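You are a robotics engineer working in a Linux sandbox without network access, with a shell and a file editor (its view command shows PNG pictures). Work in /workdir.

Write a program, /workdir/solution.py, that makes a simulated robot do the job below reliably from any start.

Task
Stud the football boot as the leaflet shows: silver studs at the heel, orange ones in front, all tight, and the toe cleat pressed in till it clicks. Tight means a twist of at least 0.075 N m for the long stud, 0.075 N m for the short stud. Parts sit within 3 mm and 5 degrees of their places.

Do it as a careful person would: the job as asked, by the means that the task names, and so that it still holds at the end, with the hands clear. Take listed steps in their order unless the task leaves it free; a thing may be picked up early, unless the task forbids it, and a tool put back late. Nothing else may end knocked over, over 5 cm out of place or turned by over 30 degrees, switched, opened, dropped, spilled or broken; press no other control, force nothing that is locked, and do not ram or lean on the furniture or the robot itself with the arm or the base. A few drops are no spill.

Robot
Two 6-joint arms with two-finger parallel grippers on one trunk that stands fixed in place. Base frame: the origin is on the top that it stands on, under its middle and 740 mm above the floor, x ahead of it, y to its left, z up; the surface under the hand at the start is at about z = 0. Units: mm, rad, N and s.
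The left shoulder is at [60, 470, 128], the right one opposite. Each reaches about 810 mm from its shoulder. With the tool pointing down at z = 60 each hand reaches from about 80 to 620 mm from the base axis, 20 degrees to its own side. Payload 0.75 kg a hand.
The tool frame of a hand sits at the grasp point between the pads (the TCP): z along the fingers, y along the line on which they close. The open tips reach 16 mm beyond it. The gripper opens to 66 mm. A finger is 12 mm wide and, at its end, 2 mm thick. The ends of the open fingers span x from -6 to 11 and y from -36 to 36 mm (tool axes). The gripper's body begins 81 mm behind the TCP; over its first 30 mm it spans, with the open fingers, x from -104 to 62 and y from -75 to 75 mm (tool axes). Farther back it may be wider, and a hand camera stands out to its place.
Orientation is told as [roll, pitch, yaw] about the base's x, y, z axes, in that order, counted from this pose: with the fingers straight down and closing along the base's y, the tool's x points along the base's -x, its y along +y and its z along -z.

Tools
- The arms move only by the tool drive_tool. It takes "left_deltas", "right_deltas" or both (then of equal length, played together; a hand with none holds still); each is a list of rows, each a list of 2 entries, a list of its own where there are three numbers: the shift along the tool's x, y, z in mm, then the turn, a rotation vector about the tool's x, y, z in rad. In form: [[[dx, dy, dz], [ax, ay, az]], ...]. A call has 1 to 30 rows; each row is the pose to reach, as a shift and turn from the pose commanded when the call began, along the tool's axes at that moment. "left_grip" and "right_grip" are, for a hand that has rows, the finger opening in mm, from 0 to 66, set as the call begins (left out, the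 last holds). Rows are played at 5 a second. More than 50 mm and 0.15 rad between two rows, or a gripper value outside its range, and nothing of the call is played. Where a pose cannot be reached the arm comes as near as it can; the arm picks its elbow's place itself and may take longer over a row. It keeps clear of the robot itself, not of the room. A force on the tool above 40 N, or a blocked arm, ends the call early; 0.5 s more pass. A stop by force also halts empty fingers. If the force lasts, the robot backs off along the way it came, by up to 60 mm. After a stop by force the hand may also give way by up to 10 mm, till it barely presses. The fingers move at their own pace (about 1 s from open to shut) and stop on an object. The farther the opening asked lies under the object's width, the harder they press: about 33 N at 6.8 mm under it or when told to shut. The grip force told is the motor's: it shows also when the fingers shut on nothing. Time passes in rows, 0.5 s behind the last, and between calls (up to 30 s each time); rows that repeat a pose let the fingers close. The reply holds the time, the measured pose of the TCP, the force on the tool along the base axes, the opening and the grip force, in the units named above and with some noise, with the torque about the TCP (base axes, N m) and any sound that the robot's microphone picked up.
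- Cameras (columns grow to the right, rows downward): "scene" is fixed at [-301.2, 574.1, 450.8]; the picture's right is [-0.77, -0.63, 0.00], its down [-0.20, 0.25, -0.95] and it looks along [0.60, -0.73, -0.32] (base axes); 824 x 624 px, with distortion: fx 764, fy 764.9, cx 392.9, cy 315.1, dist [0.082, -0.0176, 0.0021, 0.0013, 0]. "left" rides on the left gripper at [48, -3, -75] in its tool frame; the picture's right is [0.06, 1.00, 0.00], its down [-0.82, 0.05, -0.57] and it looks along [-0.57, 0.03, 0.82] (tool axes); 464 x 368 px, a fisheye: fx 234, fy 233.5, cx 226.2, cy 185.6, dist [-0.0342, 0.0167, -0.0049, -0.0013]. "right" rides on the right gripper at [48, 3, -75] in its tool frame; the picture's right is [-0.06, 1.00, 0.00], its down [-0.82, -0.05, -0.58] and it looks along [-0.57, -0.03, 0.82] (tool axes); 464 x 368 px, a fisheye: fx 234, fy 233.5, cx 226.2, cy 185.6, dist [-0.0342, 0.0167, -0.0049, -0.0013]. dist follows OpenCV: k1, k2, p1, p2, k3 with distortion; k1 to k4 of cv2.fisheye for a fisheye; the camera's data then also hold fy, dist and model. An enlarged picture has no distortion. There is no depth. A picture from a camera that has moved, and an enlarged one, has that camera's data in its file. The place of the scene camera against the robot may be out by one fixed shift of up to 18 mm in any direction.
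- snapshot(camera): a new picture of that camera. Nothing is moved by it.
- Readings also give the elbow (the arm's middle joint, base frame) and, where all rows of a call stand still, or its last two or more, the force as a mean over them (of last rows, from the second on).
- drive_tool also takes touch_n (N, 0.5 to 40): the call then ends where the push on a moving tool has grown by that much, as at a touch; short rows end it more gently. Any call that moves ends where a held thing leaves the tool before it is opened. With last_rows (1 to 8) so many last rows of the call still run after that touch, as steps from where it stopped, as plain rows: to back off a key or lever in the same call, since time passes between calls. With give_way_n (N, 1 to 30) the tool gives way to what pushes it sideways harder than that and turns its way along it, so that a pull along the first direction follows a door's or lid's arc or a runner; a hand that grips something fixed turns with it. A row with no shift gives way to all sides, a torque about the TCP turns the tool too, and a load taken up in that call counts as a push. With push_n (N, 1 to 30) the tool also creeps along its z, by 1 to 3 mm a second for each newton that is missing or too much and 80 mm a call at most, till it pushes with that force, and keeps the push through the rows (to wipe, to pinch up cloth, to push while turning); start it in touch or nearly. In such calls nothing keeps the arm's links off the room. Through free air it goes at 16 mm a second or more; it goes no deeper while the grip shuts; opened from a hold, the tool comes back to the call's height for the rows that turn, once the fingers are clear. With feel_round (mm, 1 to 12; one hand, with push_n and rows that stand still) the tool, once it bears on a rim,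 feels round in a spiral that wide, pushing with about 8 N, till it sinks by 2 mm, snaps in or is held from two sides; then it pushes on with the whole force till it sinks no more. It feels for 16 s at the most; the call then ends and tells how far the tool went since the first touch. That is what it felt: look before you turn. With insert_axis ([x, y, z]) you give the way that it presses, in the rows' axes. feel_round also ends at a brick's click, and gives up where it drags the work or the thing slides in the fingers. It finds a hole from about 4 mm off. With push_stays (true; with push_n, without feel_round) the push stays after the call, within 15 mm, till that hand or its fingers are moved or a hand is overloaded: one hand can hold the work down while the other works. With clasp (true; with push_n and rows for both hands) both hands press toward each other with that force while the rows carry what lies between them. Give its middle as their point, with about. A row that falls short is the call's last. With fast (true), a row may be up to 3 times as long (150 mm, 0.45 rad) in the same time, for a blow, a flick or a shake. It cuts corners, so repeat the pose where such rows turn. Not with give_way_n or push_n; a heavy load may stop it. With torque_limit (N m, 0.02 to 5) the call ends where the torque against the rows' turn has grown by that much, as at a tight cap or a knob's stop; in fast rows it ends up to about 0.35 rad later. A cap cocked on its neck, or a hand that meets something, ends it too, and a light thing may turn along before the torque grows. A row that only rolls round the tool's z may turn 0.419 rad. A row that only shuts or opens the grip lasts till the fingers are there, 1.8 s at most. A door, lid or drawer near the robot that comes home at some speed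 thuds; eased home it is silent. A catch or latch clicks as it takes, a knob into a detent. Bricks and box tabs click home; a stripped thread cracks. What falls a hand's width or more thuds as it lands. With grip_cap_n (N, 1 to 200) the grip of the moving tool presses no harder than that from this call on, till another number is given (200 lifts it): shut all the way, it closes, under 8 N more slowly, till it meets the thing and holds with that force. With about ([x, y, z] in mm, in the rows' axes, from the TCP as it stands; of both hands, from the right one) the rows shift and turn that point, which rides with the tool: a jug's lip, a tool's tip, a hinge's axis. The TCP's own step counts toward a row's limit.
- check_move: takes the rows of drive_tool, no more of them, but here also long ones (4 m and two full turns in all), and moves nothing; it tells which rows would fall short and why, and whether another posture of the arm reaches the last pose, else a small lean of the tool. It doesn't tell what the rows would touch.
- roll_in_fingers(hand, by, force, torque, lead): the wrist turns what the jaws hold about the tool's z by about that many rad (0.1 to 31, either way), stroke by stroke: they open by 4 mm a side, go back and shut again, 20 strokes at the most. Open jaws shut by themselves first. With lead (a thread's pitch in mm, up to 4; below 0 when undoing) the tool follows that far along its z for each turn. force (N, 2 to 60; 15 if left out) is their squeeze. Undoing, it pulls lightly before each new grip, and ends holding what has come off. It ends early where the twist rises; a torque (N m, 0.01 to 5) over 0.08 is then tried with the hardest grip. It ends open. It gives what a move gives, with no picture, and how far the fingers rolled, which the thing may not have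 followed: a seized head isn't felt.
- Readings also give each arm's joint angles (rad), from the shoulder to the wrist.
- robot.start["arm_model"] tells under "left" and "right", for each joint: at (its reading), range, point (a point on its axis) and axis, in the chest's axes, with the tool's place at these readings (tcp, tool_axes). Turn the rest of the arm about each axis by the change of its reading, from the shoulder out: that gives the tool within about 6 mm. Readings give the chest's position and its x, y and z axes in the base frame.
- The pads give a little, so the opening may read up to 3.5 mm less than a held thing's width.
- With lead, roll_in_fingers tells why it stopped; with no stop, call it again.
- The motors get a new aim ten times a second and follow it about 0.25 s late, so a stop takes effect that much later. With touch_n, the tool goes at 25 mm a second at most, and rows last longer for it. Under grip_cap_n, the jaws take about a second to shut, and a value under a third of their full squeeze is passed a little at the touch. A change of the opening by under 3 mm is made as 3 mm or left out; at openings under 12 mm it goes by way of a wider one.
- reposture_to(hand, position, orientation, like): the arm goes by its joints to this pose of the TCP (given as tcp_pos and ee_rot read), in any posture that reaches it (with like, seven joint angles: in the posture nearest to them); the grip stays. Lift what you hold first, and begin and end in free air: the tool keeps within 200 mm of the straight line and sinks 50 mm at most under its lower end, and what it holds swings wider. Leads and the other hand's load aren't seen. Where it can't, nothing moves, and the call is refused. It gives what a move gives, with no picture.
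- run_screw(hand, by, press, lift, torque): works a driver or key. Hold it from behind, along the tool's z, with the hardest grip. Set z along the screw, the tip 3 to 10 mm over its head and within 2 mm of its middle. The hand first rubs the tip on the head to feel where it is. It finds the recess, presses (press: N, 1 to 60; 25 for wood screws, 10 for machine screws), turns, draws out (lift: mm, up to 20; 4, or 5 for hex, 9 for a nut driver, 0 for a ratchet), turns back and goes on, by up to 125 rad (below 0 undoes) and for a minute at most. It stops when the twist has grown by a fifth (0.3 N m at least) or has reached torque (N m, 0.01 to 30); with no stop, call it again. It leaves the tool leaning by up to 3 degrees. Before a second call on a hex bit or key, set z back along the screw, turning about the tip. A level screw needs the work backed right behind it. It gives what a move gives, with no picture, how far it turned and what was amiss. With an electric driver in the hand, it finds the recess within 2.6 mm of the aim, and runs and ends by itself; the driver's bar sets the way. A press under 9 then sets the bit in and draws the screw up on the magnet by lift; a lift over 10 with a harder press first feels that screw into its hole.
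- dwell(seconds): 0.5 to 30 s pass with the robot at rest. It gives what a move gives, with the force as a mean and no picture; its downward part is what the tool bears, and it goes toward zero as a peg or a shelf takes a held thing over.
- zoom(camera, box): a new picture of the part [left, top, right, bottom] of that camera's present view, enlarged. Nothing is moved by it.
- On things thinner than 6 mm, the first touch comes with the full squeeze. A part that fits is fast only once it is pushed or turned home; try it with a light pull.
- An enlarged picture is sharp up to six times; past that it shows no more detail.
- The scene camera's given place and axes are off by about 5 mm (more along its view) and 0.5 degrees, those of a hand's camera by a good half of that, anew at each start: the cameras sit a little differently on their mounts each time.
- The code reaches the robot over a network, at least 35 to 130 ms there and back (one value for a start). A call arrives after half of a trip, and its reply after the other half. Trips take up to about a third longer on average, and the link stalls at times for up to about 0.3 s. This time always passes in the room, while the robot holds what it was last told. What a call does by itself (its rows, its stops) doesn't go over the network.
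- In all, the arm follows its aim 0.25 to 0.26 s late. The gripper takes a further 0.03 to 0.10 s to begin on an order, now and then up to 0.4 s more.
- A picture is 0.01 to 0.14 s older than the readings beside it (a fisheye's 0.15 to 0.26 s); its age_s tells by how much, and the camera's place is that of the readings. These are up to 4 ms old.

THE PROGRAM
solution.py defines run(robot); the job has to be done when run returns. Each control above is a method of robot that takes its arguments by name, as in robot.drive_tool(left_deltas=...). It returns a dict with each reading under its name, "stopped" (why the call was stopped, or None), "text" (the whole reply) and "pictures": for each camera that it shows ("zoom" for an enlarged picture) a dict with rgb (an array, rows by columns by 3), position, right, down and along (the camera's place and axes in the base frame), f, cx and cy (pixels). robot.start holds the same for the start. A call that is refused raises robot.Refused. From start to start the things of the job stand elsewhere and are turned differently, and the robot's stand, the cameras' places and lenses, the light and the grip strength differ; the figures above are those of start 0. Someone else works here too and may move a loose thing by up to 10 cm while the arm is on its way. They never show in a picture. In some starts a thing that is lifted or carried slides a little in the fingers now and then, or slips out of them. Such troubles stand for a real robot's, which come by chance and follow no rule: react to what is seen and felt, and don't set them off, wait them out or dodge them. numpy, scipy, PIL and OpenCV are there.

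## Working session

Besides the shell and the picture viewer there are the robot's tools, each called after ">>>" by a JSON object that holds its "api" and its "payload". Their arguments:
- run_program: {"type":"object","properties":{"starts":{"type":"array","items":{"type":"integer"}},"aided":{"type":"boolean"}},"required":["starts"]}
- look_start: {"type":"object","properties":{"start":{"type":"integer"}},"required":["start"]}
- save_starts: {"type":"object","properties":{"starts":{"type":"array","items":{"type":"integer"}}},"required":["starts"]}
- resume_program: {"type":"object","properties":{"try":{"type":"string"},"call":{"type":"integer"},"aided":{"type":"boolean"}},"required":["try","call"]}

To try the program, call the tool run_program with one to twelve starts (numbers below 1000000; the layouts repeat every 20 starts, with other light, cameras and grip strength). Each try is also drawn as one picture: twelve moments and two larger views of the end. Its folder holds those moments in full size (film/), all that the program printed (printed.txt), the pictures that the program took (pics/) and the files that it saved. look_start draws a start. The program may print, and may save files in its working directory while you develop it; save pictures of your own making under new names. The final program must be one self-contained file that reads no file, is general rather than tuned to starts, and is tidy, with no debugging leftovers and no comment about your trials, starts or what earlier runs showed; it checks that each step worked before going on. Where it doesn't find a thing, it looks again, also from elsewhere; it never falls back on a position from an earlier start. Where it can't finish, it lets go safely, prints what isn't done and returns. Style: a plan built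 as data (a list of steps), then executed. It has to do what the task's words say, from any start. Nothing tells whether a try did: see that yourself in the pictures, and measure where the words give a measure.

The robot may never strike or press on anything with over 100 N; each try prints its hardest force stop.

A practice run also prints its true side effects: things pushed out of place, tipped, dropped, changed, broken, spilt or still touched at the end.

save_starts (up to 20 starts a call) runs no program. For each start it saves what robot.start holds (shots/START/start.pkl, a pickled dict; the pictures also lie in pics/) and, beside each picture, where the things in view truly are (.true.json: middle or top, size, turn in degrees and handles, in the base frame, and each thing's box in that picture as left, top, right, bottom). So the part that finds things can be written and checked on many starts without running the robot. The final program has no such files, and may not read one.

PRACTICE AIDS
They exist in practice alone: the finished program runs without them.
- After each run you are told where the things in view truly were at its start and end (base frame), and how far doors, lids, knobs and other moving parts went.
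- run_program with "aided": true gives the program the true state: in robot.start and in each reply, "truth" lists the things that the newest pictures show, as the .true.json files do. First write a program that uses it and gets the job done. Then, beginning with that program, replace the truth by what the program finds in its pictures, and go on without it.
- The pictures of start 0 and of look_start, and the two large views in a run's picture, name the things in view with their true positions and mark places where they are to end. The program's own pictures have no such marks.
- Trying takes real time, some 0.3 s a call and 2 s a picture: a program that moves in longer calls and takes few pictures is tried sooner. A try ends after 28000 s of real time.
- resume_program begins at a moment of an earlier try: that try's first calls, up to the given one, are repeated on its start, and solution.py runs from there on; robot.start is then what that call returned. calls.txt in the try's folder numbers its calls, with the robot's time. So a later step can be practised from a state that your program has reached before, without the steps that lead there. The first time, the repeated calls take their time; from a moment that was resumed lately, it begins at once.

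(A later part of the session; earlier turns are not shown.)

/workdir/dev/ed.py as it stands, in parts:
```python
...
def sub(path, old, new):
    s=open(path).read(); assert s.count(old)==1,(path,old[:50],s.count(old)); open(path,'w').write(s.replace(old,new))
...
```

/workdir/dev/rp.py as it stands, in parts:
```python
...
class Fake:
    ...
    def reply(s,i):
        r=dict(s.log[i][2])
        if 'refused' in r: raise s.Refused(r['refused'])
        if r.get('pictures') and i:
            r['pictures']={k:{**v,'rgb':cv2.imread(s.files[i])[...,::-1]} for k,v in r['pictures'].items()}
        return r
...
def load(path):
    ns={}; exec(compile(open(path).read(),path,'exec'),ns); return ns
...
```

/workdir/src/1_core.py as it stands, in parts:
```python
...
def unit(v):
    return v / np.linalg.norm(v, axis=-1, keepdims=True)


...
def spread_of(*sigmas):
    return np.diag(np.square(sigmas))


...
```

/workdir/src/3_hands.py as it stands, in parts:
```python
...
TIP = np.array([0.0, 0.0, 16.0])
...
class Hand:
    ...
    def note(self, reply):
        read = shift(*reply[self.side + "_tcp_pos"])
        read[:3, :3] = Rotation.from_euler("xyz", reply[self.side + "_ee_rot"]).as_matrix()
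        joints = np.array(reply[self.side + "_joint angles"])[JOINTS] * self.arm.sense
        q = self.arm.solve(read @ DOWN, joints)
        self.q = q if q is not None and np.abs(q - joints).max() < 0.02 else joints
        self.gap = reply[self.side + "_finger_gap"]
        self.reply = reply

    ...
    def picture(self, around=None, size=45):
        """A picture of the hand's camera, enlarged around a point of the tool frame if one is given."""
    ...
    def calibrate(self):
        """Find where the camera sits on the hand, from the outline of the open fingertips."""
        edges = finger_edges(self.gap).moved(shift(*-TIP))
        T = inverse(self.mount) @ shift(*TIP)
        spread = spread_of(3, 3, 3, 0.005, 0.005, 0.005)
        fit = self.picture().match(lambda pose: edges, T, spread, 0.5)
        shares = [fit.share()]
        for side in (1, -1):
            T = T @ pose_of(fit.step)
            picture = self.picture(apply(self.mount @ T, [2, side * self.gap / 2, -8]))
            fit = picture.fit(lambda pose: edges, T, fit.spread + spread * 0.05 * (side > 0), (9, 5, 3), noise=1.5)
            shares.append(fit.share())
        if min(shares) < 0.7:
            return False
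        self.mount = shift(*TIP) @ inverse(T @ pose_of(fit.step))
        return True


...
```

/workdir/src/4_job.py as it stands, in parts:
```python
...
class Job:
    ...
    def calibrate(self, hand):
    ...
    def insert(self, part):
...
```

```bash
cd /workdir && cat src/4_job.py
```

```text
# ----------------------------------------------------------------- the job

CLEAR = 215.0
LEANS = np.radians([0, 8, -8, 15, -15, 22, 28, -22, 33, -28, 38])
VIEWS = [(0, 0, 0.0), (0, 80, 0.5), (0, -80, -0.5), (-90, 0, 0.0), (80, 0, 0.0), (-60, 0, -1.0), (-60, 0, 1.0)]
BACKDROPS = [(200, 230, 0.0), (270, 330, 1.4), (170, 330, 0.7), (330, 250, 2.2)]
PITCH = 0.8
FLAT = np.pi / 3
ROLL_END = 2.93
TORQUE = 0.13
BEAR = 1.2


def grasp(yaw, lean):
    """The tool's pose in a part's frame, with the pads on its flats."""
    beyond = (3 - 5 * abs(np.sin(lean))) / np.cos(lean)
    return turn(0, 0, yaw) @ shift(0, 0, 4.5) @ DOWN @ turn(0, lean, 0) @ shift(-PAD_MIDDLE, 0, beyond - TIP[2])


class Job:
    def __init__(self, robot):
        self.world = World(robot)
        self.boot, self.kit = self.world.things
        self.troubles = Setback, robot.Refused

    # Getting about

    @staticmethod
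    def raised(hand, pose):
        return hand.drawn_in(up(max(CLEAR - apply(pose, TIP)[2], 0), pose))

    def rise(self, hand):
        for _ in range(2):
            if apply(hand.pose, TIP)[2] < CLEAR - 10:
                path = hand.line(hand.drawn_in(up(22, hand.pose)), 8.0)
                hand.follow(path + hand.line(self.raised(hand, hand.pose), 40.0, path[-1]))
            hand.renew_aim()

    def swing(self, hand, pose, **options):
        """Go over everything to the clear height above a pose."""
        self.rise(hand)
        end = hand.posture(self.raised(hand, pose), 0.03)
        if end is None:
            raise Setback("a place is out of reach")
        path = []
        for q in np.linspace(hand.q, end, int(np.abs(end - hand.q).max() / 0.11) + 2)[1:]:
            lifted = hand.joints_for(self.raised(hand, hand.arm.forward(q + hand.offset)), q)
            path.append(q if lifted is None else lifted)
        hand.follow(path, **options)

    def park(self, hand):
        place = shift(330, 450 * np.sign(hand.shoulder[1]), 270) @ DOWN
        if np.linalg.norm(hand.miss(place)) > 60:
            self.swing(hand, place)

    def travel(self, hand, pose, **options):
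        self.park(self.world.left if hand is self.world.right else self.world.right)
        self.swing(hand, pose, **options)

    def nearest(self, place):
        return min(self.world.hands, key=lambda hand: np.linalg.norm(hand.shoulder - place))

    # Looking

    def overlook(self, hand, thing, dx, dy, swerve):
        target = thing.focus(hand.side) + [dx, dy, 0]
        toward = target - hand.shoulder
        height = max(target[2] + 120, 260)
        self.travel(hand, shift(*target[:2], height) @ turn(0, 0, np.arctan2(toward[1], toward[0]) + swerve)
                    @ shift(-0.3 * (height - target[2])) @ DOWN)

    def look(self, hand, thing):
        """Bring a thing's place up to date; the step is planned anew if it has moved."""
        world, before, picture = self.world, thing.pose, hand.picture()
        if not world.track(hand, thing, picture):
            world.loosen(thing, 6, 0.04)
            if not (world.track(hand, thing, picture) or world.find(hand, thing, picture)):
                thing.state = UNKNOWN
                raise Setback(f"the {thing.name} is not where it was")
        if np.linalg.norm(thing.pose[:3, 3] - before[:3, 3]) > 25:
            raise Setback(f"the {thing.name} has moved")

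    def examine(self, hand, part, spread):
        """Measure a part in an enlarged picture; False if it isn't seen there."""
        picture = hand.picture(apply(inverse(hand.pose) @ part.pose, [0, 0, 8]))
        for widening, least in ((1, 0.6), (6, 0.7)):
            local, share = self.world.measure(hand, part, picture, spread * widening)
            if share >= least:
                part.local = local if part.holder is hand else upright(local)
                return True
        return False

    def check_hold(self, hand, part):
        """Make sure that the part is between the fingers, and measure how it sits there."""
        axes = block_diag(part.local[:3, :3], part.local[:3, :3])
        if hand.gap < part.width - 4.5:
            raise part.lose("is not between the fingers")
        if not self.examine(hand, part, axes.T @ spread_of(1.5, 0.4, 1.5, 0.01, 0.06, 0.01) @ axes):
            raise Setback(f"the {part.name} is not seen well between the fingers")

    def off_seat(self, part, seat):
        """How far a part is beside its seat, and how far above it."""
        place = (inverse(seat.pose) @ part.pose)[:3, 3]
        return np.linalg.norm(place[:2]), place[2]

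    # Choosing hands and holds

    def strain(self, hand, pose, part, thing):
        """How awkward it is to work at a pose: infinite where it can't be done."""
        spare = REACH - hand.stretch(up(12 if part.holder is hand else 25, pose))
        q = hand.posture(pose, 0.08 if part.holder is hand else 0.12) if spare > 0 else None
        clearance = -1 if q is None else self.world.clearance(pose, part)
        if clearance < (3 if part.holder is hand else 5) or hand.posture(self.raised(hand, pose), 0.06) is None:
            return np.inf
        looking_away = pose[:2, 0] @ unit(thing.focus(hand.side)[:2] - pose[:2, 3])
        return (max(25 - clearance, 0) ** 2 / 300 + max(25 - spare, 0) ** 2 / 2000 + 0.03 * abs(q[5])
                + 0.1 * (1 + looking_away))

    def best_turn(self, hand, part, place, hold):
        """The least awkward of the turns in which a part, held like that, fits a place."""
        turns = [turn(0, 0, angle) for angle in part.shape.turns]
        costs = [self.strain(hand, place.pose @ each @ up(place.rest, hold), part, place.thing) for each in turns]
        return min(costs), turns[int(np.argmin(costs))]

    def route(self, part, seat):
        """The hand, hold and grip width with which a part is best carried to a seat, or None."""
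        least, best = np.inf, None
        for lean in LEANS:
            leaning = 1.5 * max(lean, -1.6 * lean)
            for hand in self.world.hands if leaning < least else ():
                for width, yaws in part.shape.grips.items():
                    holds = [grasp(yaw, lean) for yaw in yaws]
                    costs = [self.strain(hand, part.pose @ hold, part, part.holder) for hold in holds]
                    cost, hold = leaning + min(costs) + width / 100, holds[int(np.argmin(costs))]
                    if cost < least:
                        cost += self.best_turn(hand, part, seat, hold)[0]
                    if cost < least:
                        least, best = cost, (hand, hold, width)
        return best

    def vacant(self, seats):
        return [seat for seat in seats if all(seat is not part.seat for part in self.world.parts)]

    def stopovers(self, part):
        """Places where a part can wait for the other hand, the nearest first. In a wrong socket a stud sinks right in."""
        if part.shape is CLEAT:
            places = [Place(self.boot, shift(x, 0, SOLE) @ turn(0, 0, yaw), part.shape.depth)
                      for x in (-45, -20) for yaw in (0, np.pi / 2)]
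        else:
            places = [seat if seat in part.seats else Place(self.boot, seat.local) for seat in self.vacant(self.world.sockets)]
        places = [place for place in places if part.holder in self.world.hands or self.off_seat(part, place)[0] > 30]
        return sorted(places, key=lambda place: np.linalg.norm((place.pose - part.pose)[:3, 3]))

    # Carrying

    def take(self, part, places):
        """Grip a part in a way that lets the hand carry it to the first of the places that it can."""
        way = next(filter(None, (self.route(part, place) for place in places)), None)
        if way is None:
            raise Setback(f"no way is found to carry the {part.name}")
        (hand, hold, width), thing = way, part.holder
        self.travel(hand, part.pose @ hold, grip=width + 14)
        self.look(hand, thing)
        for height in (90, 24):
            if apply(hand.pose, TIP)[2] > part.pose[2, 3] + height + 15:
                hand.move(hand.drawn_in(up(height, part.pose @ hold)), 30.0)
                self.look(hand, thing)
        if not self.examine(hand, part, spread_of(3, 3, 1.5, 0.01, 0.01, 0.05)):
            raise part.lose("is not where it was")
        hand.settle(part.pose @ hold, 1.2)
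        if self.examine(hand, part, spread_of(1.5, 1.5, 1, 0.005, 0.005, 0.03)):
            hand.settle(part.pose @ hold, 0.9)
        hand.grip(max(width - 11, 0), 4)
        if abs(hand.gap - width + 1) > 2.5:
            raise Setback(f"the {part.name} is not gripped by its flats")
        part.holder, part.local, part.width = hand, inverse(hold), width

    def lodge(self, part, places):
        """Lower the held part into the first of the places that the hand reaches. Gives it, and the part's pose on it."""
        hand = part.holder
        choices = ((place, *self.best_turn(hand, part, place, inverse(part.local))) for place in places)
        place, _, turned = next((choice for choice in choices if choice[1] < np.inf), [None] * 3)
        if place is None:
            raise Setback(f"no place for the {part.name} is in reach")

        def over(height):
            return place.pose @ turned @ up(height, inverse(part.local))
        self.travel(hand, over(0))
        self.look(hand, place.thing)
        hand.move(hand.drawn_in(over(26)))
        self.check_hold(hand, part)
        self.look(hand, place.thing)
        if not self.sink(part, place, over):
            raise Setback(f"the {part.name} has not gone into its place")
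        return place, place.local @ turned @ shift(0, 0, place.rest)

    def sink(self, part, place, over):
        """Line the held part up and lower it. True once it is in, or if its place won't give it back."""
        hand, depth = part.holder, max(place.rest, part.shape.depth - 3)

        def try_height(height):
            with suppress(Stopped):
                hand.trim(over(height), free=False)
            self.look(hand, place.thing)
            self.check_hold(hand, part)
            return self.off_seat(part, place)
        for _ in range(3):
            with suppress(Stopped):
                hand.settle(over(part.shape.depth + 3), 0.6)
            self.look(hand, place.thing)
            beside, above = self.off_seat(part, place)
            if beside < 0.8 or above < depth + 0.7:
                break
        for beyond in (0.7, 1.5, 2.5, 3.5):
            if beside > 1.8 or above > depth + 12:
                return False
            beside, above = try_height(depth - beyond)
            if beside < 1.8 and above < depth + 0.7:
                return True
        return beside < 1.8 and all(try_height(depth + lift)[1] < depth + 2.2 for lift in (4, 6, 8, 10))

    def release(self, part, thing, local):
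        hand = part.holder
        hand.grip(part.width + 12)
        part.holder, part.local = thing, local
        self.rise(hand)

    def push(self, hand, force, **options):
        """Press straight into the boot and ease off. True if a click was heard since the part came there."""
        axis = (-hand.pose[:3, :3].T @ self.boot.pose[:3, 2]).tolist()
        hand.send([STILL] * 14, push_n=force, insert_axis=axis, **options)
        hand.send([STILL] * 6, push_n=2, insert_axis=axis)
        self.world.loosen(self.boot, 2, 0.01)
        return any(each.clicks for each in self.world.hands)

    # Working from above

    def overhead(self, hand, part, lean, roll):
        """The tool around a part on the boot, leaning toward the shoulder, on the flats nearest to a wrist roll."""
        centre = apply(part.pose, [0, 0, 5])
        sideways = np.cross([0, 0, 1], unit((hand.shoulder - centre) * [1, 1, 0]))
        pose = shift(*centre) @ turn(*lean * sideways) @ shift(*-centre) @ part.pose @ shift(0, 0, 2) @ DOWN @ shift(*-TIP)
        q = hand.posture(pose, -0.2)
        if q is None or hand.stretch(up(12, pose)) > REACH + 3:
            return None
        return pose @ turn(0, 0, np.round((roll - q[5]) / FLAT) * FLAT)

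    def stand_over(self, part, roll, **options):
        """Bring the nearer hand over a part and measure it. Gives the hand and a function for its working pose."""
        hand = self.nearest(part.pose[:3, 3])
        leans = np.radians(np.arange(0, 25))
        lean = next((lean for lean in leans if self.overhead(hand, part, lean, 0) is not None), None)
        if lean is None:
            raise Setback(f"the {part.name} is out of reach")

        def goal():
            poses = (self.overhead(hand, part, each, hand.q[5]) for each in lean + leans[:6])
            return next((pose for pose in poses if pose is not None), hand.pose)
        self.travel(hand, self.overhead(hand, part, lean, roll), **options)
        self.look(hand, part.holder)
        hand.move(hand.drawn_in(up(22, goal())))
        self.look(hand, part.holder)
        if not self.examine(hand, part, spread_of(2, 2, 1.5, 0.02, 0.02, 0.15)):
            raise part.lose("does not stand in its place")
        return hand, goal

    def stroke(self, hand, stud, to, rate, grip):
        """Grip a stud, turn it, let go and roll back. Gives the angle, and whether the torque stopped it."""
        start = hand.q[5]
        hand.grip(grip)
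        hand.bear_down(BEAR)
        stopped = hand.roll(to, rate, 0, PITCH * (to - start) / (2 * np.pi), torque_limit=TORQUE)
        if not stopped:
            hand.bear_down(0)
        angle, gripped = hand.q[5] - start, 13.5 < hand.gap < 17.5
        stud.local = stud.local @ shift(0, 0, -PITCH * angle / (2 * np.pi)) @ turn(0, 0, -angle)
        back = FLAT * min(5 if not stopped else 1, int((hand.q[5] + ROLL_END) / FLAT))
        hand.roll(hand.q[5] - back, grip=26)
        if not gripped or (stopped and "torque" not in stopped):
            raise Setback(stopped or f"the {stud.name} is not gripped by its flats")
        if not self.examine(hand, stud, spread_of(1.5, 1.5, 0.7, 0.01, 0.01, 0.1)):
            raise Setback(f"the {stud.name} does not stand in its seat")
        return angle, bool(stopped)

    # The steps

    def calibrate(self, hand):
        side = np.sign(hand.shoulder[1])
        for view in [None] + [shift(x, side * y, 260) @ turn(0, 0, -side * yaw) @ DOWN for x, y, yaw in BACKDROPS]:
            if view is not None:
                self.travel(hand, view, grip=66)
            if hand.calibrate():
                hand.state = CALIBRATED
                return
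        raise Setback(f"the {hand.name}'s fingertips are not seen well")

    def locate(self, thing):
        hand = self.world.right if self.world.held(self.world.right) else self.world.left
        for view in VIEWS:
            self.overlook(hand, thing, *view)
            if self.world.find(hand, thing, hand.picture()):
                return
        raise Setback(f"the {thing.name} is not found")

    def align(self, hand):
        """Learn the arm's offsets from where all of the boot is in view."""
        self.overlook(hand, self.boot, *VIEWS[0])
        self.look(hand, self.boot)
        hand.state = KNOWN

    def seek(self, part):
        """Look for a part wherever it could stand."""
        for roll in (0.0, 2.0):
            for place in filter(None, [part.seat, part.hole, part.stopover]):
                part.holder, part.local = place.thing, up(place.rest, place.local)
                with suppress(Setback):
                    self.stand_over(part, roll, grip=40)
                    part.state = STANDING if place is part.seat else LOOSE
                    return
                if place.thing.state == UNKNOWN:
                    return
        part.state = LOST

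    def insert(self, part):
        if part.seat is None:
            shoulder = self.nearest(part.pose[:3, 3]).shoulder
            part.seat = max(self.vacant(part.seats), key=lambda seat: np.linalg.norm(seat.pose[:3, 3] - shoulder))
        places = [part.seat] + self.stopovers(part)
        if part.holder not in self.world.hands:
            self.take(part, places)
            self.rise(part.holder)
            self.check_hold(part.holder, part)
        for hand in self.world.hands:
            hand.clicks = 0
        place, local = self.lodge(part, places + [part.hole])
        if place is part.seat:
            part.state = STANDING
        elif place is not part.hole:
            part.stopover = place
        if not (part.shape is CLEAT and place is part.seat):
            self.release(part, place.thing, local)

    def screw(self, stud):
        hand, goal = self.stand_over(stud, ROLL_END - 5 * FLAT, grip=28)
        to_go = self.off_seat(stud, stud.seat)[1] / PITCH * 2 * np.pi
        firm = False
        for _ in range(16):
            hand.settle(goal(), 2.0 if firm else 0.9)
            if firm:
                angle, stopped = self.stroke(hand, stud, min(hand.q[5] + 0.6, ROLL_END), 0.03, 5)
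            else:
                angle, stopped = self.stroke(hand, stud, ROLL_END, 0.41 if to_go > 11 else 0.21, 10)
            if firm and stopped:
                break
            to_go, firm = to_go - angle, stopped
        else:
            raise Setback(f"the {stud.name} does not get tight")
        self.world.loosen(self.boot, 1.5, 0.01)
        self.rise(hand)
        stud.local, stud.state = stud.seat.local @ turn(0, 0, heading(stud.local)), FAST

    def press(self, cleat):
        if cleat.holder not in self.world.hands:
            self.take(cleat, [cleat.seat])
        cleat.state = LOOSE
        if not (self.push(cleat.holder, 26) or self.push(cleat.holder, 30, feel_round=3)):
            raise Setback(f"the {cleat.name} does not click")
        cleat.state = FAST
        self.release(cleat, self.boot, cleat.seat.local)

    def inspect(self, part):
        home = part.local
        self.stand_over(part, 0.0, grip=40)
        if max(self.off_seat(part, part.seat)) > 2.6:
            part.state = STANDING
            raise Setback(f"the {part.name} is not home")
        part.local, part.state = home, CHECKED

    def recover(self):
        """Let go of whatever isn't being carried, and get clear."""
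        for hand in self.world.hands:
            with suppress(*self.troubles):
                if not self.world.held(hand) and hand.gap > 3 and hand.reply[hand.side + "_gripper_force"] > 3:
                    hand.grip(min(hand.gap + 12, 66))
                self.rise(hand)
        for thing in self.world.things:
            self.world.loosen(thing, 3, 0.02)

    def finish(self):
        """Set down what is still held, and take both hands out of the way."""
        for hand in self.world.hands:
            if part := self.world.held(hand):
                with suppress(*self.troubles):
                    place, local = self.lodge(part, [part.hole] + self.stopovers(part))
                    self.release(part, place.thing, local)
            with suppress(*self.troubles):
                self.park(hand)
                if self.world.held(hand):
                    with suppress(Stopped):
                        hand.move(up(20 - apply(hand.pose, TIP)[2], hand.pose), touch_n=15)
                    self.release(part, self.kit, inverse(self.kit.pose) @ part.pose)


# ----------------------------------------------------------------- the plan

class Step(NamedTuple):
    verb: str
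    subject: object
    due_when: str


def make_plan(world):
    *studs, cleat = world.parts
    plan = [Step("calibrate", hand, UNKNOWN) for hand in world.hands]
    plan += [Step("locate", thing, UNKNOWN) for thing in world.things]
    plan += [Step("align", hand, CALIBRATED) for hand in reversed(world.hands)]
    plan += [Step("seek", part, UNKNOWN) for part in world.parts]
    for stud in studs:
        plan += [Step("insert", stud, LOOSE), Step("screw", stud, STANDING)]
    plan += [Step("insert", cleat, LOOSE), Step("press", cleat, STANDING)]
    return plan + [Step("inspect", part, FAST) for part in world.parts]


def run(robot):
    job = Job(robot)
    plan = make_plan(job.world)
    attempts = dict.fromkeys(plan, 0)
    while step := next((step for step in plan if step.subject.state == step.due_when), None):
        attempts[step] += 1
        if attempts[step] > 9:
            break
        try:
            getattr(job, step.verb)(step.subject)
        except job.troubles as reason:
            print(f"{step.verb} {step.subject.name}: {reason}")
            job.recover()
    job.finish()
    for part in job.world.parts:
        if part.state != CHECKED:
            print(f"Not done: one {part.name} is {part.state}.")
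```

```bash
cd /workdir && ls dev runs | tail -80 | tr '\n' ' ' && echo && cat dev/rp.py && cat dev/h2.py && cat dev/ed.py
```

```text
t2.py zm.py zs.py  runs: 002_start1 004_start9 005_start9 006_start1 006_start3 007_start7 008_start16 008_start3 008_start4 009_start0 010_start0 010_start1 010_start2 010_start3 010_start4 010_start5 011_start0 012_start0 013_start0 014_start4 015_start0 016_start0 017_start0 018_start0 018_start1 018_start13 018_start18 019_start13 019_start18 020_start10 020_start11 020_start13 020_start18 020_start19 020_start2 020_start5 020_start9 021_start102 021_start105 022_start100 022_start103 022_start107 022_start111 022_start112 022_start113 022_start114 022_start116 022_start117 022_start118 022_start119 022_start125 023_start102 023_start107 023_start108 023_start109 023_start110 023_start112 023_start113 023_start114 023_start115 023_start116 023_start119 023_start125 024_start201 024_start202 024_start204 024_start206 024_start207 024_start208 024_start209 024_start210 024_start214 024_start215 024_start216 024_start219 
import pickle, sys, glob, numpy as np, cv2
sys.path.insert(0,'/workdir/dev')
from replay import overlay, sheet
class Done(BaseException): pass
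class Fake:
    class Refused(Exception): pass
    def __init__(s, run):
        s.run=run; s.log,_=pickle.load(open(f'/workdir/runs/{run}/log.pkl','rb')); s.start=s.log[0][2]; s.i=0
        fs=sorted((f for f in glob.glob(f'/workdir/runs/{run}/pics/*.png')),key=lambda f:int(f.split('/')[-1].split('_')[0]))
        idx=[i for i,(n,k,r) in enumerate(s.log) if i and r.get('pictures')]
        s.files=dict(zip(idx,fs[len(fs)-len(idx):]))
    def reply(s,i):
        r=dict(s.log[i][2])
        if 'refused' in r: raise s.Refused(r['refused'])
        if r.get('pictures') and i:
            r['pictures']={k:{**v,'rgb':cv2.imread(s.files[i])[...,::-1]} for k,v in r['pictures'].items()}
        return r
    def __getattr__(s, name):
        def g(**kw):
            s.i+=1
            if s.i>=len(s.log): raise Done('end')
            n,k,r=s.log[s.i]
            if n!=name: raise Done(f'diverged at {s.i}: {n} vs {name}')
            return s.reply(s.i)
        return g
def load(path):
    ns={}; exec(compile(open(path).read(),path,'exec'),ns); return ns
def replay(run, path=None, show=(), hook=None, scale=1.0, cols=4):
    """replays a run with its own (or another) program; draws the fits of the calls in show"""
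    ns=load(path or f'/workdir/runs/{run}/solution.py'); F=Fake(run); ims={}
    P=ns['Picture']; i0=P.__init__; m0=P.match; f0=P.fit
    def init(self,d):
        i0(self,d); self.i=F.i
        if F.i in show: ims[F.i]=overlay(ns,self,None,None,scale,str(F.i))
    def fit(self,model,T,*a,**k):
        r=f0(self,model,T,*a,**k)
        if self.i in show: ims[self.i]=overlay(ns,self,T,r,scale,'%d %.2f'%(self.i,r.share()))
        return r
    def match(self,model,T,*a,**k):
        r=m0(self,model,T,*a,**k)
        if self.i in show: ims[self.i]=overlay(ns,self,T,r,scale,'%d %.2f'%(self.i,r.share()))
        return r
    P.__init__=init; P.match=match; P.fit=fit
    ns['REC']=ns['Rec'](F)
    if hook: hook(ns,F)
    if show:
        g0=ns['Rec'].__getattr__
        def ga(s,name):
            if F.i>=max(show): raise Done('shown')
            return g0(s,name)
        ns['Rec'].__getattr__=ga
    try: ns.get('main',ns['_main'])(ns['REC'])
    except Done as e: print(e)
    finally:
        if ims: sheet([ims[k] for k in sorted(ims)],cols)
    return ns
if __name__=='__main__':
    run=sys.argv[1]; show=[int(x) for x in sys.argv[2].split(',')]
    ns=replay(run, sys.argv[3] if len(sys.argv)>3 and sys.argv[3]!='-' else None, show, scale=float(sys.argv[4]) if len(sys.argv)>4 else 1.0)


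# ================= dev harness
import pickle, traceback, time as _time
np.set_printoptions(precision=2, suppress=True, linewidth=220)
class Rec:
    def __init__(s, robot):
        s.robot = robot; s.start = robot.start; s.Refused = robot.Refused; s.log = [("start", {}, robot.start)]; s.extra = []
    def __getattr__(s, name):
        f = getattr(s.robot, name)
        def g(**kw):
            try: r = f(**kw)
            except s.Refused as e:
                s.log.append((name, kw, {"refused": str(e)})); P("REFUSED", name, e); raise
            s.log.append((name, kw, r))
            w = words(r)
            if name == "drive_tool" and (r.get("stopped") or w): P("   drive:", w.replace("; the commanded pose is now the measured one", "")[:200])
            return r
        return g
    def save(s):
        def slim(r):
            r = dict(r)
            if "pictures" in r: r["pictures"] = {k: {**v, "rgb": cv2.imencode(".png", np.asarray(v["rgb"]))[1] if False else None} for k, v in r["pictures"].items()}
            return r
        pickle.dump(([s.log[0]] + [(n, k, slim(r)) for n, k, r in s.log[1:]], s.extra), open("log.pkl", "wb"))
def words(r):
    keep = [l for l in r.get("text", "").split("\n") if l.strip() and not l.startswith(("left_", "right_", "chest", "time_s", "left joints", "right joints", "truth", "stops so far"))]
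    return " | ".join(keep)
REC = None; LOG = []
def P(*a):
    t = next((r["time_s"] for _, _, r in REC.log[::-1] if "time_s" in r), 0) if REC else 0
    line = "%4d %6.1f " % (len(REC.log) - 1 if REC else 0, t) + " ".join(("%.2f" % x) if isinstance(x, float) else str(x) for x in a)
    LOG.append(line)
def truth(name):
    for _, _, r in REC.log[::-1]:
        if r.get("truth"): return [t for t in r["truth"] if name in t["name"]]
    return []
def wrapm(cls, name, after=None, before=None):
    f = getattr(cls, name)
    def g(s, *a, **k):
        if before: before(s, *a, **k)
        r = f(s, *a, **k)
        if after: after(s, r, *a, **k)
        return r
    setattr(cls, name, g)
_fit = Picture.match
def _match(s, model, T, spread, bloom=0.7):
    r = _fit(s, model, T, spread, bloom); s.last = (T, r); return r
Picture.match = _match
def _xyz(T): return np.r_[T[:3, 3], np.degrees(heading(T)), np.degrees(np.arccos(min(1, abs(T[2, 2]))))]
wrapm(World, "track", lambda s, r, hand, thing, pic, *a, **k: P("   track", hand.side[0], thing.name, r, "share", float(pic.last[1].share()), "n", len(pic.last[1].met), "step", pic.last[1].step[:3], "pose", _xyz(thing.pose)))
wrapm(World, "find", lambda s, r, hand, thing, pic, *a, **k: P("   find", hand.side[0], thing.name, r, "pose", _xyz(thing.pose)))
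def _meas(s, r, hand, part, pic, *a, **k):
    tr = [t for t in truth("") if ("stud" in t["name"] or "cleat" in t["name"]) and t["size"][0] < 50 and np.linalg.norm(np.array(t["centre"]) - part.pose[:3, 3]) < 25]
    P("   measure", part.name, "share", float(r[1]), "step", pic.last[1].step * [1, 1, 1, 57.3, 57.3, 57.3], "local", _xyz(r[0]), "in tool", (inverse(hand.pose) @ part.holder.pose @ r[0])[:3, 3], [(t["centre"], t["yaw"], t["tilt"]) for t in tr])
wrapm(World, "measure", _meas)
def _st(h): return ("q7", float(h.q[5]), "F", h.reply[h.side + "_wrist_force"], "T", h.reply[h.side + "_wrist_torque"], "gap", h.gap, h.reply[h.side + "_gripper_force"])
wrapm(Hand, "settle", lambda s, r, goal, *a, **k: P("   settle", s.side[0], s.miss(goal)))
wrapm(Hand, "grip", lambda s, r, *a, **k: P("   grip", a, *_st(s)))
wrapm(Hand, "roll", lambda s, r, *a, **k: P("   roll", np.array(a), *_st(s), "tip", apply(s.pose, TIP)))
wrapm(Hand, "calibrate", lambda s, r: P("   calibrate", s.side, r, s.mount[:3, 3]))
wrapm(Job, "route", lambda s, r, part, *a, **k: P("   route", part.name, r and (r[0].side, _xyz(r[1]), r[2])))
for _n in ("insert", "screw", "take", "lodge", "press", "inspect", "locate", "align", "recover", "seek"):
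    if hasattr(Job, _n): wrapm(Job, _n, before=lambda s, *a, _n=_n, **k: P(_n.upper(), *[getattr(x, "name", getattr(x, "side", "")) for x in a]))
wrapm(Job, "off_seat", lambda s, r, *a: P("   off_seat", np.array(r)))
wrapm(Job, "push", lambda s, r, h, *a, **k: P("   push", r, *_st(h)))
wrapm(Hand, "trim", lambda s, r, goal, **k: P("   trim", s.side[0], s.miss(goal), "sag", s.sag * 1e3, "fr", s.friction))
wrapm(Hand, "renew_aim", lambda s, r: P("   renew", s.side[0], step_of(inverse(s.aim) @ s.arm.forward(s.q)) * [1,1,1,1e3,1e3,1e3]) if REC.log[-1][0] == "reposture_to" else None)
_si = Setback.__init__
def _sinit(s, *a): _si(s, *a); P("!! SETBACK", *a)
Setback.__init__ = _sinit
_main = globals().get("run")
def run(robot):
    global REC
    REC = Rec(robot); t0 = _time.time()
    try: globals().get("main", _main)(REC)
    except Exception: P(traceback.format_exc()); print(traceback.format_exc()[-600:])
    P("END real", _time.time() - t0)
    open("log.txt", "w").write("\n".join(LOG) + "\n")
    print(LOG[-1])
    REC.save()
T='/workdir/src/2_things.py'; H='/workdir/src/3_hands.py'; J='/workdir/src/4_job.py'; C='/workdir/src/1_core.py'
def sub(path, old, new):
    s=open(path).read(); assert s.count(old)==1,(path,old[:50],s.count(old)); open(path,'w').write(s.replace(old,new))
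def between(path, a, b, new):
    s=open(path).read(); assert s.count(a)==1,(a,s.count(a)); i=s.index(a); j=s.index(b,i) if b else len(s); open(path,'w').write(s[:i]+new+s[j:])
```

```bash
cd /workdir && ls runs/024_start215 && head -30 runs/024_start215/calls.txt | cut -c1-160 && ls runs/024_start215/pics | head -20; du -sh runs; df -h /workdir | tail -1
```

```text
calls.txt
film
film.png
log.pkl
log.txt
pics
printed.txt
solution.py
1 0.1 s snapshot
2 0.3 s zoom
3 0.4 s zoom
4 1.2 s reposture_to
5 4.4 s drive_tool
6 5.3 s reposture_to
7 9.1 s drive_tool
8 9.2 s snapshot
9 9.4 s zoom
10 9.5 s zoom
11 14.6 s drive_tool
12 14.7 s snapshot
13 14.9 s zoom
14 15.0 s zoom
15 18.6 s drive_tool
16 18.7 s snapshot
17 18.9 s zoom
18 19.0 s zoom
19 23.9 s drive_tool
20 24.0 s snapshot
21 24.2 s zoom
22 24.3 s zoom
23 24.5 s snapshot
24 24.7 s zoom
25 24.8 s zoom
26 31.2 s drive_tool
27 31.3 s snapshot
28 31.5 s zoom
29 31.6 s zoom
30 36.7 s drive_tool
000_left.json
000_left.png
000_right.json
000_right.png
000_scene.json
000_scene.png
001_left.json
001_left.png
002_zoom.json
002_zoom.png
003_zoom.json
003_zoom.png
009_left.json
009_left.png
010_zoom.json
010_zoom.png
011_zoom.json
011_zoom.png
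014_left.json
014_left.png
3.0G	runs
/dev/vda        252G  4.5G   77G   6% /
```

```bash
cd /workdir && grep -n "calibrate" runs/024_start215/log.txt | head -12; cat > dev/cal2.py <<'EOF'
import sys, glob, numpy as np
sys.path.insert(0,'/workdir/dev')
from rp import Fake, load
import subprocess
subprocess.run('cat /workdir/src/*.py > /tmp/cur.py',shell=True)
ns=load('/tmp/cur.py')
runs=sys.argv[1:] 
for run in runs:
    F=Fake(run)
    # calibration triples
    out=[]
    for i,(n,k,r) in enumerate(F.log[:60]):
        if n=='snapshot' and F.log[i+1][0]=='zoom' and F.log[i+2][0]=='zoom':
            side=k['camera']
            class R:
                start=F.start; Refused=Exception; j=i-1
                def snapshot(s,**kw): s.j+=1; return F.reply(s.j)
                zoom=snapshot
            h=ns['Hand'](R(),side); h.gap=F.log[i][2][side+'_finger_gap']
            m0=h.mount.copy()
            ok=h.calibrate()
            out.append('%s%d %s %s'%(side[0],i,'OK' if ok else '--', (h.mount[:3,3]-m0[:3,3]).round(1) if ok else ''))
    print(run,' | '.join(out))
EOF
python dev/cal2.py $(ls runs | grep -E '^024')
```

```text
1:   3    0.0    calibrate left False [ 48.08  -2.3  -75.19]
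6:  10    9.1    calibrate left False [ 48.08  -2.3  -75.19]
7:  14   14.6    calibrate left False [ 48.08  -2.3  -75.19]
8:  18   18.6    calibrate left False [ 48.08  -2.3  -75.19]
9:  22   23.9    calibrate left False [ 48.08  -2.3  -75.19]
12:  25   23.9    calibrate left False [ 48.08  -2.3  -75.19]
13:  29   31.2    calibrate left False [ 48.08  -2.3  -75.19]
14:  33   36.7    calibrate left True [ 41.02  -1.85 -67.84]
15:  36   36.7    calibrate right True [ 44.42   6.97 -78.24]Traceback (most recent call last):
  File "/workdir/dev/cal2.py", line 19, in <module>
    h=ns['Hand'](R(),side); h.gap=F.log[i][2][side+'_finger_gap']
                                  ~~~~~~~~~~~^^^^^^^^^^^^^^^^^^^^
KeyError: 'left_finger_gap'
```

```bash
cd /workdir && sed -i "s/; h.gap=F.log\[i\]\[2\]\[side+'_finger_gap'\]//" dev/cal2.py && python dev/cal2.py $(ls runs | grep -E '^024')
```

```text
024_start201 l1 --  | l8 OK [ 2.9  1.9 -3.2] | r11 OK [-0.5 -0.2 -1.6]
024_start202 l1 OK [-0.   1.3 -2.3] | r4 OK [-2.7  2.5  3.2]
024_start204 l1 --  | l8 OK [-2.9 -3.1  0.6] | r11 OK [ 2.7  2.5 -5.3]
024_start206 l1 --  | l8 OK [-2.1 -3.2  0.2] | r11 OK [-0.4 -2.3  1.2]
024_start207 l1 OK [1.5 0.1 1.2] | r4 OK [-1.1 -0.9 -2. ]
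024_start208 l1 --  | l8 OK [-4.1 -1.1 -2.3] | r11 OK [-4.6  1.8  4. ]
024_start209 l1 OK [-0.4 -0.8 -0.9] | r4 OK [-2.3  1.6  0.1]
024_start210 l1 --  | l8 OK [-7.6  0.2  2.2] | r11 OK [-5.2 -0.2 -0.6]
024_start214 l1 --  | l8 OK [-3.  -0.2  2.9] | r11 OK [-1.4 -0.  -2. ]
024_start215 l1 --  | l8 --  | l12 --  | l16 --  | l20 --  | l23 --  | l27 --  | l31 OK [-7.1  0.4  7.3] | r34 OK [-2.9  4.4 -3.4]
024_start216 l1 OK [ 0.6 -1.2  0.5] | r4 OK [1.5 1.9 0. ]
024_start219 l1 OK [ 1.1  2.1 -0.1] | r4 OK [0.1 0.  0.6]
```

```bash
cd /workdir && python dev/rp.py 024_start215 8,9,10,12,13,14,31,32,33 - 1.0 2>&1 | tail -2
```

```text
calibrate left hand: the left hand's fingertips are not seen well
shown
```

View /workdir/pics/m.png

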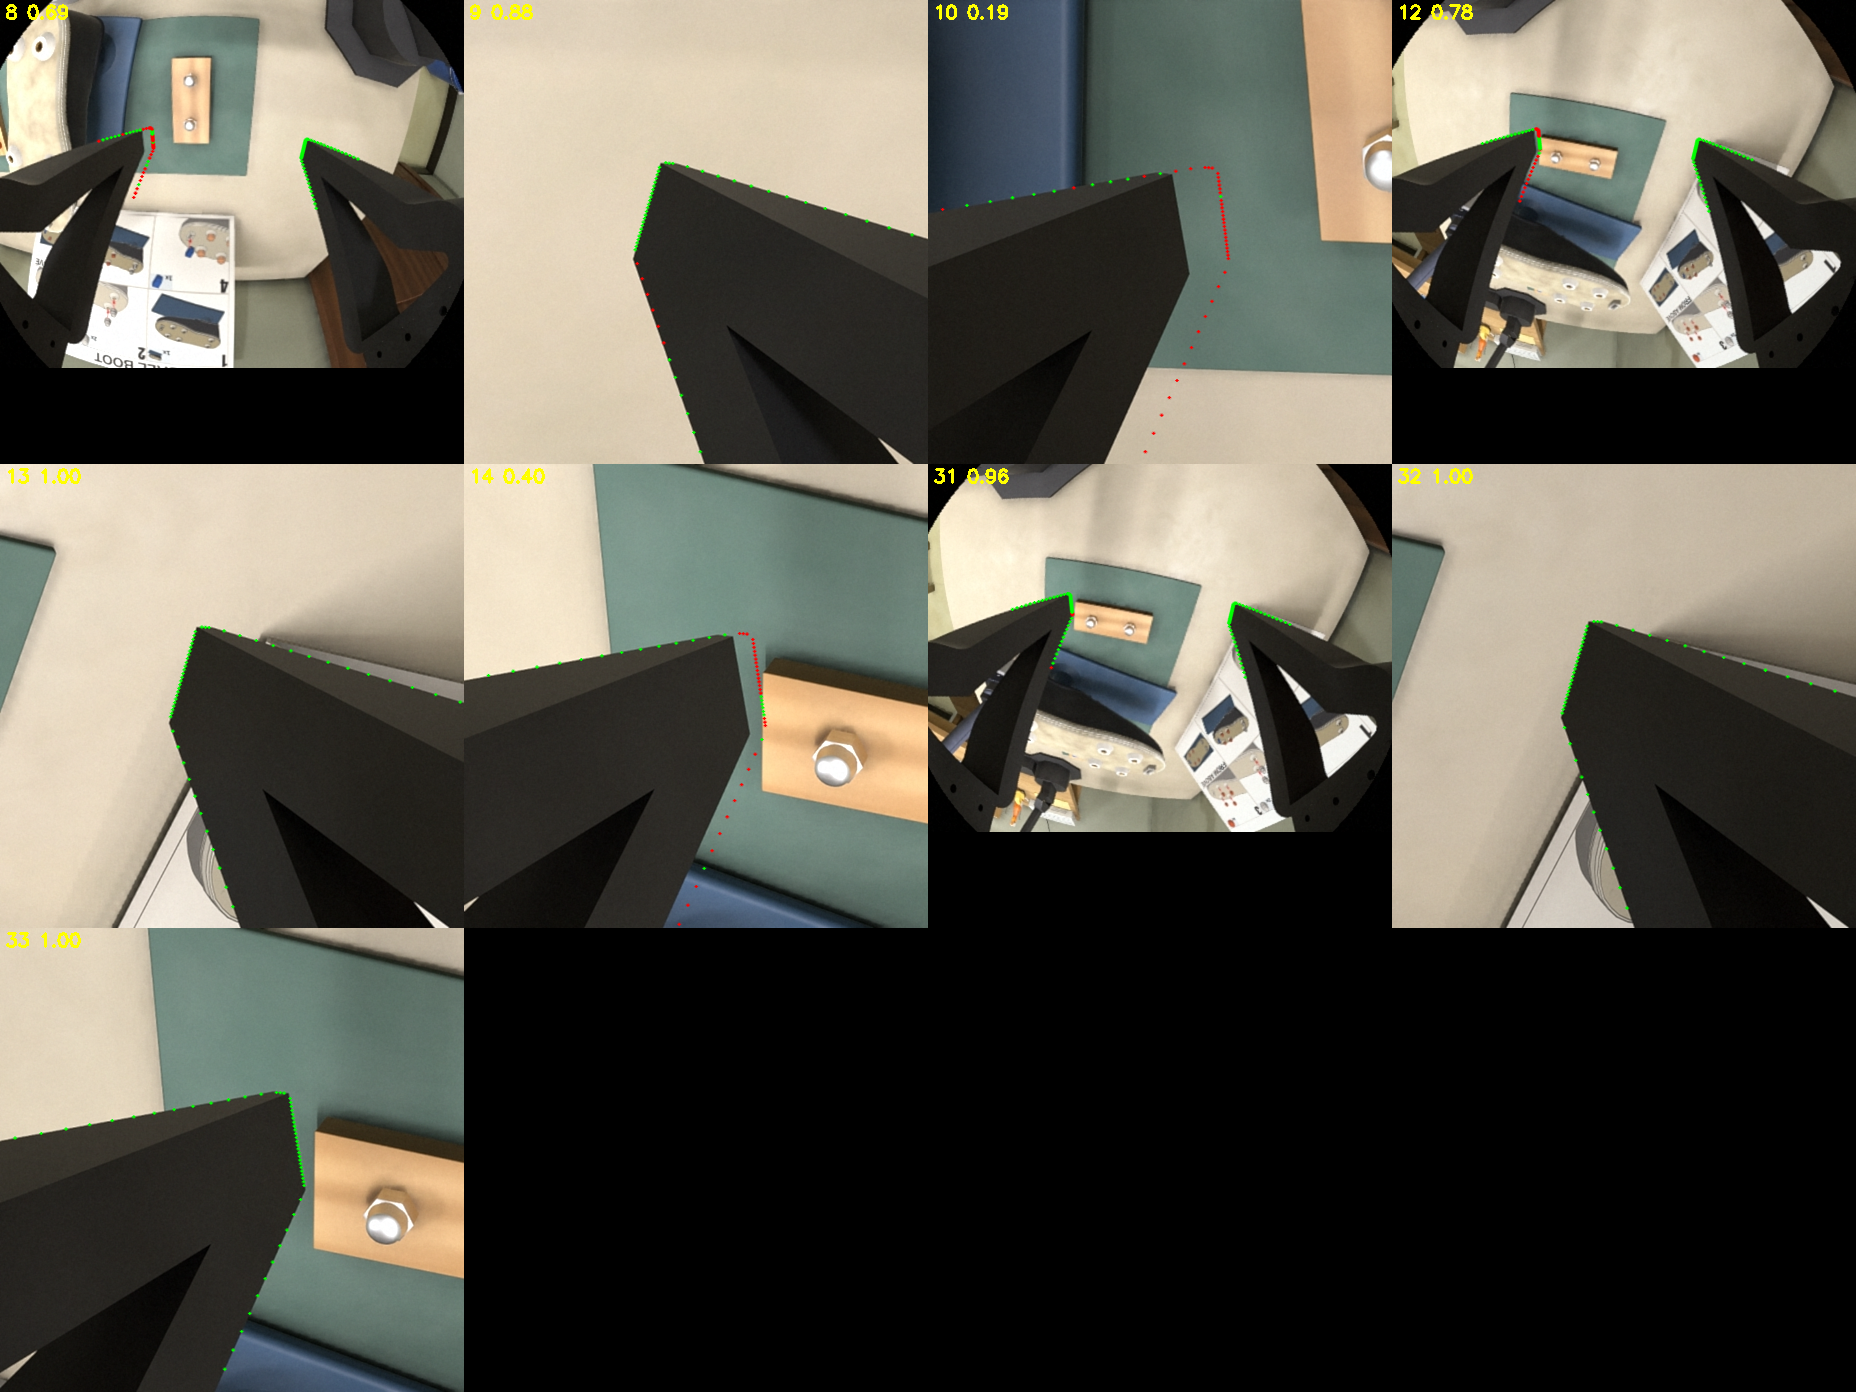

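```bash
cd /workdir && PYTHONPATH=dev python - <<'EOF'
from ed import *
sub(H,"""        spread = spread_of(3, 3, 3, 0.005, 0.005, 0.005)
        fit = self.picture()""","""        along = np.r_[unit(self.mount[:3, 3] - TIP), 0, 0, 0]
        spread = spread_of(2.5, 2.5, 2.5, 0.005, 0.005, 0.005) + 6 ** 2 * np.outer(along, along)
        fit = self.picture()""")
EOF
python dev/cal2.py $(ls runs | grep -E '^02[0-4]') | cut -c1-210
```

```text
020_start10 l1 OK [ 1.4 -0.6 -3.1] | l8 OK [ 1.3 -0.9 -3.2] | r11 OK [ 1.7  0.8 -2.5]
020_start11 l1 --  | l8 OK [1.3 0.4 0.8] | r11 OK [-5.6  0.3  5.1]
020_start13 l1 OK [-5.7 -2.8  2.9] | r4 OK [-6.4  0.5  6.4]
020_start18 l1 --  | l8 OK [-0.3  0.2 -1.8] | r11 OK [ 1.  -1.3 -4.8]
020_start19 l1 OK [-2.6  3.1  6.7] | r4 OK [-0.6  0.8 -1.5]
020_start2 l1 OK [-2.9  1.4  0.1] | r4 OK [ 1.1  2.5 -0.7]
020_start5 l1 OK [ 0.4 -2.4 -6. ] | r4 OK [ 0.8  1.6 -0.3]
020_start9 l1 OK [-0.1 -1.1  0.5] | r4 OK [ 3.3  0.1 -0.5]
021_start102 l1 OK [ 1.  -2.1 -3.4] | r4 OK [ 1.2  1.9 -1.5]
021_start105 l1 OK [ 0.9  0.6 -2.4] | r4 OK [-1.1 -1.  -4.6]
022_start100 l1 OK [-2.2 -3.8 -0.6] | r4 OK [-4.1  3.5  2.3]
022_start103 l1 OK [-3.1 -1.7  0.9] | r4 OK [-0.8  1.7  0.8]
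022_start107 l1 OK [ 0.1  0.1 -5.2] | r4 OK [-2.2 -1.  -2.4]
022_start111 l1 --  | l8 OK [ 0.1 -0.7  2.3] | r11 OK [ 1.5  1.  -1.1]
022_start112 l1 OK [ 4.  -3.3 -5.1] | r4 OK [-3.  -0.7 -0.7]
022_start113 l1 OK [-2.4 -0.6 -4.8] | r4 OK [-1.9  2.5  0.3]
022_start114 l1 --  | l8 OK [ 1.9 -1.5 -5.7] | r11 OK [-2.   0.6  0.7]
022_start116 l1 OK [-0.1 -3.5  3.2] | r4 OK [-1.5  2.7  0.2]
022_start117 l1 --  | l8 OK [-3.3  3.2  2. ] | r11 OK [-1.   1.3 -4.3]
022_start118 l1 --  | l8 OK [-0.5 -0.   1. ] | r11 OK [ 1.8  0.5 -1.9]
022_start119 l1 OK [-1.3 -1.8  0.3] | r4 OK [-2.2  0.1  1.5]
022_start125 l1 OK [-1.7  1.2  1.7] | r4 OK [-0.1 -1.4  1.7]
023_start102 l1 OK [ 1.  -2.1 -3.4] | r4 OK [ 1.1  1.9 -1.5]
023_start107 l1 OK [ 0.1  0.1 -5.2] | r4 OK [-2.2 -1.  -2.4]
023_start108 l1 OK [-0.8  0.8 -0.2] | r4 OK [ 3.1 -0.9 -7.9]
023_start109 l1 OK [-1.2  0.   0.6] | r4 OK [-3.9  2.2  3.6]
023_start110 l1 --  | l8 OK [-2.4 -2.2  1.8] | r11 OK [-5.7  1.1  0. ]
023_start112 l1 OK [ 4.  -3.3 -5.1] | r4 OK [-3.  -0.7 -0.7]
023_start113 l1 OK [-2.4 -0.6 -4.8] | r4 OK [-1.9  2.5  0.3]
023_start114 l1 --  | l8 OK [ 1.9 -1.5 -5.7] | r11 OK [-2.   0.6  0.7]
023_start115 l1 --  | l8 OK [ 1.1 -0.8  0.7] | r11 OK [-1.4 -0.2 -3.4]
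023_start116 l1 OK [-0.1 -3.6  3.2] | r4 OK [-1.5  2.7  0.2]
023_start119 l1 OK [-1.4 -1.8  0.3] | r4 OK [-2.2  0.1  1.5]
023_start125 l1 OK [-1.7  1.2  1.7] | r4 OK [-0.1 -1.4  1.7]
024_start201 l1 --  | l8 OK [ 2.9  1.9 -3.2] | r11 OK [-0.5 -0.2 -1.6]
024_start202 l1 OK [-0.   1.3 -2.3] | r4 OK [-2.7  2.5  3.2]
024_start204 l1 --  | l8 OK [-2.9 -3.1  0.6] | r11 OK [ 2.7  2.5 -5.3]
024_start206 l1 --  | l8 OK [-2.1 -3.2  0.2] | r11 OK [-0.4 -2.3  1.2]
024_start207 l1 OK [1.5 0.1 1.2] | r4 OK [-1.1 -1.  -2. ]
024_start208 l1 --  | l8 OK [-4.1 -1.1 -2.3] | r11 OK [-4.6  1.8  4. ]
024_start209 l1 OK [-0.4 -0.8 -0.9] | r4 OK [-2.3  1.6  0.1]
024_start210 l1 --  | l8 OK [-7.6  0.2  2.2] | r11 OK [-5.2 -0.2 -0.6]
024_start214 l1 --  | l8 OK [-3.  -0.2  2.9] | r11 OK [-1.4 -0.  -2. ]
024_start215 l1 OK [-7.1  0.5  7.4] | l8 OK [-7.2  0.5  7.4] | l12 OK [-7.1  0.5  7.4] | l16 OK [-7.1  0.4  7.4] | l20 OK [-7.1  0.6  7.3] | l23 OK [-7.1  0.5  7.4] | l27 OK [-7.2  0.5  7.3] | l31 OK [-7.1  0.4
024_start216 l1 OK [ 0.6 -1.2  0.5] | r4 OK [1.5 1.9 0. ]
024_start219 l1 OK [ 1.1  2.1 -0.1] | r4 OK [0.1 0.  0.6]
```

```bash
cd /workdir && cat > dev/cal3.py <<'EOF'
import sys, numpy as np
sys.path.insert(0,'/workdir/dev')
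from rp import Fake, load
import subprocess
subprocess.run('cat /workdir/src/*.py > /tmp/cur.py',shell=True)
ns=load('/tmp/cur.py')
for run,i in (('024_start215',8),('024_start201',8),('024_start202',4),('024_start210',8),('024_start219',4)):
    F=Fake(run); side=F.log[i][1]['camera']
    def go(m=None):
        class R:
            start=F.start; Refused=Exception; j=i-1
            def snapshot(s,**kw): s.j+=1; return F.reply(s.j)
            zoom=snapshot
        h=ns['Hand'](R(),side)
        if m is not None: h.mount=m
        return h.calibrate(), h.mount
    ok,m=go(); v=ns['unit'](m[:3,3]-ns['TIP']); w=np.cross(v,[0,1,0])
    row=[]
    for d in [v*k for k in (-18,-15,-12,12,15,18)]+[w*8,-w*8,np.array([0,8,0]),np.array([0,-8,0])]:
        ok,m2=go(ns['shift'](*d)@m); row.append('%s%.1f'%('' if ok else 'X',np.linalg.norm(m2[:3,3]-m[:3,3])))
    print(run,row)
EOF
python dev/cal3.py
```

```text
024_start215 ['0.2', '0.2', '0.2', '0.2', 'X15.0', 'X18.0', '0.2', '0.2', 'X8.0', 'X8.0']
024_start201 ['X18.0', 'X15.0', 'X12.0', 'X12.0', 'X15.0', 'X18.0', 'X8.0', 'X8.0', 'X8.0', 'X8.0']
024_start202 ['0.2', '0.2', '0.2', '0.2', 'X15.0', 'X18.0', '0.2', '0.2', '0.2', 'X8.0']
024_start210 ['0.2', '0.2', '0.2', '0.2', '0.2', 'X18.0', '0.2', '0.2', 'X8.0', 'X8.0']
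024_start219 ['0.2', '0.2', '0.2', '0.2', '0.2', 'X18.0', '0.2', '0.2', '0.2', 'X8.0']
```

```bash
cd /workdir && PYTHONPATH=dev python - <<'EOF'
from ed import *
sub(H,"spread_of(2.5, 2.5, 2.5, 0.005, 0.005, 0.005) + 6 ** 2","spread_of(3.2, 3.2, 3.2, 0.005, 0.005, 0.005) + 6 ** 2")
EOF
python dev/cal3.py; python dev/rp.py 024_start201 1,2,3,8,9,10 - 1.0 2>&1 | tail -2
```

```text
024_start215 ['0.2', '0.2', '0.2', '0.2', 'X15.0', 'X18.0', '0.2', '0.2', '0.2', '0.2']
024_start201 ['X18.0', 'X15.0', 'X12.0', 'X12.0', 'X15.0', 'X18.0', 'X8.0', 'X8.0', 'X8.0', 'X8.0']
024_start202 ['0.2', '0.2', '0.2', '0.2', 'X15.0', 'X18.0', '0.2', '0.2', '0.2', '0.2']
024_start210 ['0.2', '0.2', '0.2', '0.2', 'X15.0', 'X18.0', '0.2', '0.2', '0.2', '0.2']
024_start219 ['0.2', '0.2', '0.2', '0.2', '0.2', 'X18.0', '0.2', '0.2', '0.2', '0.2']
shown
```

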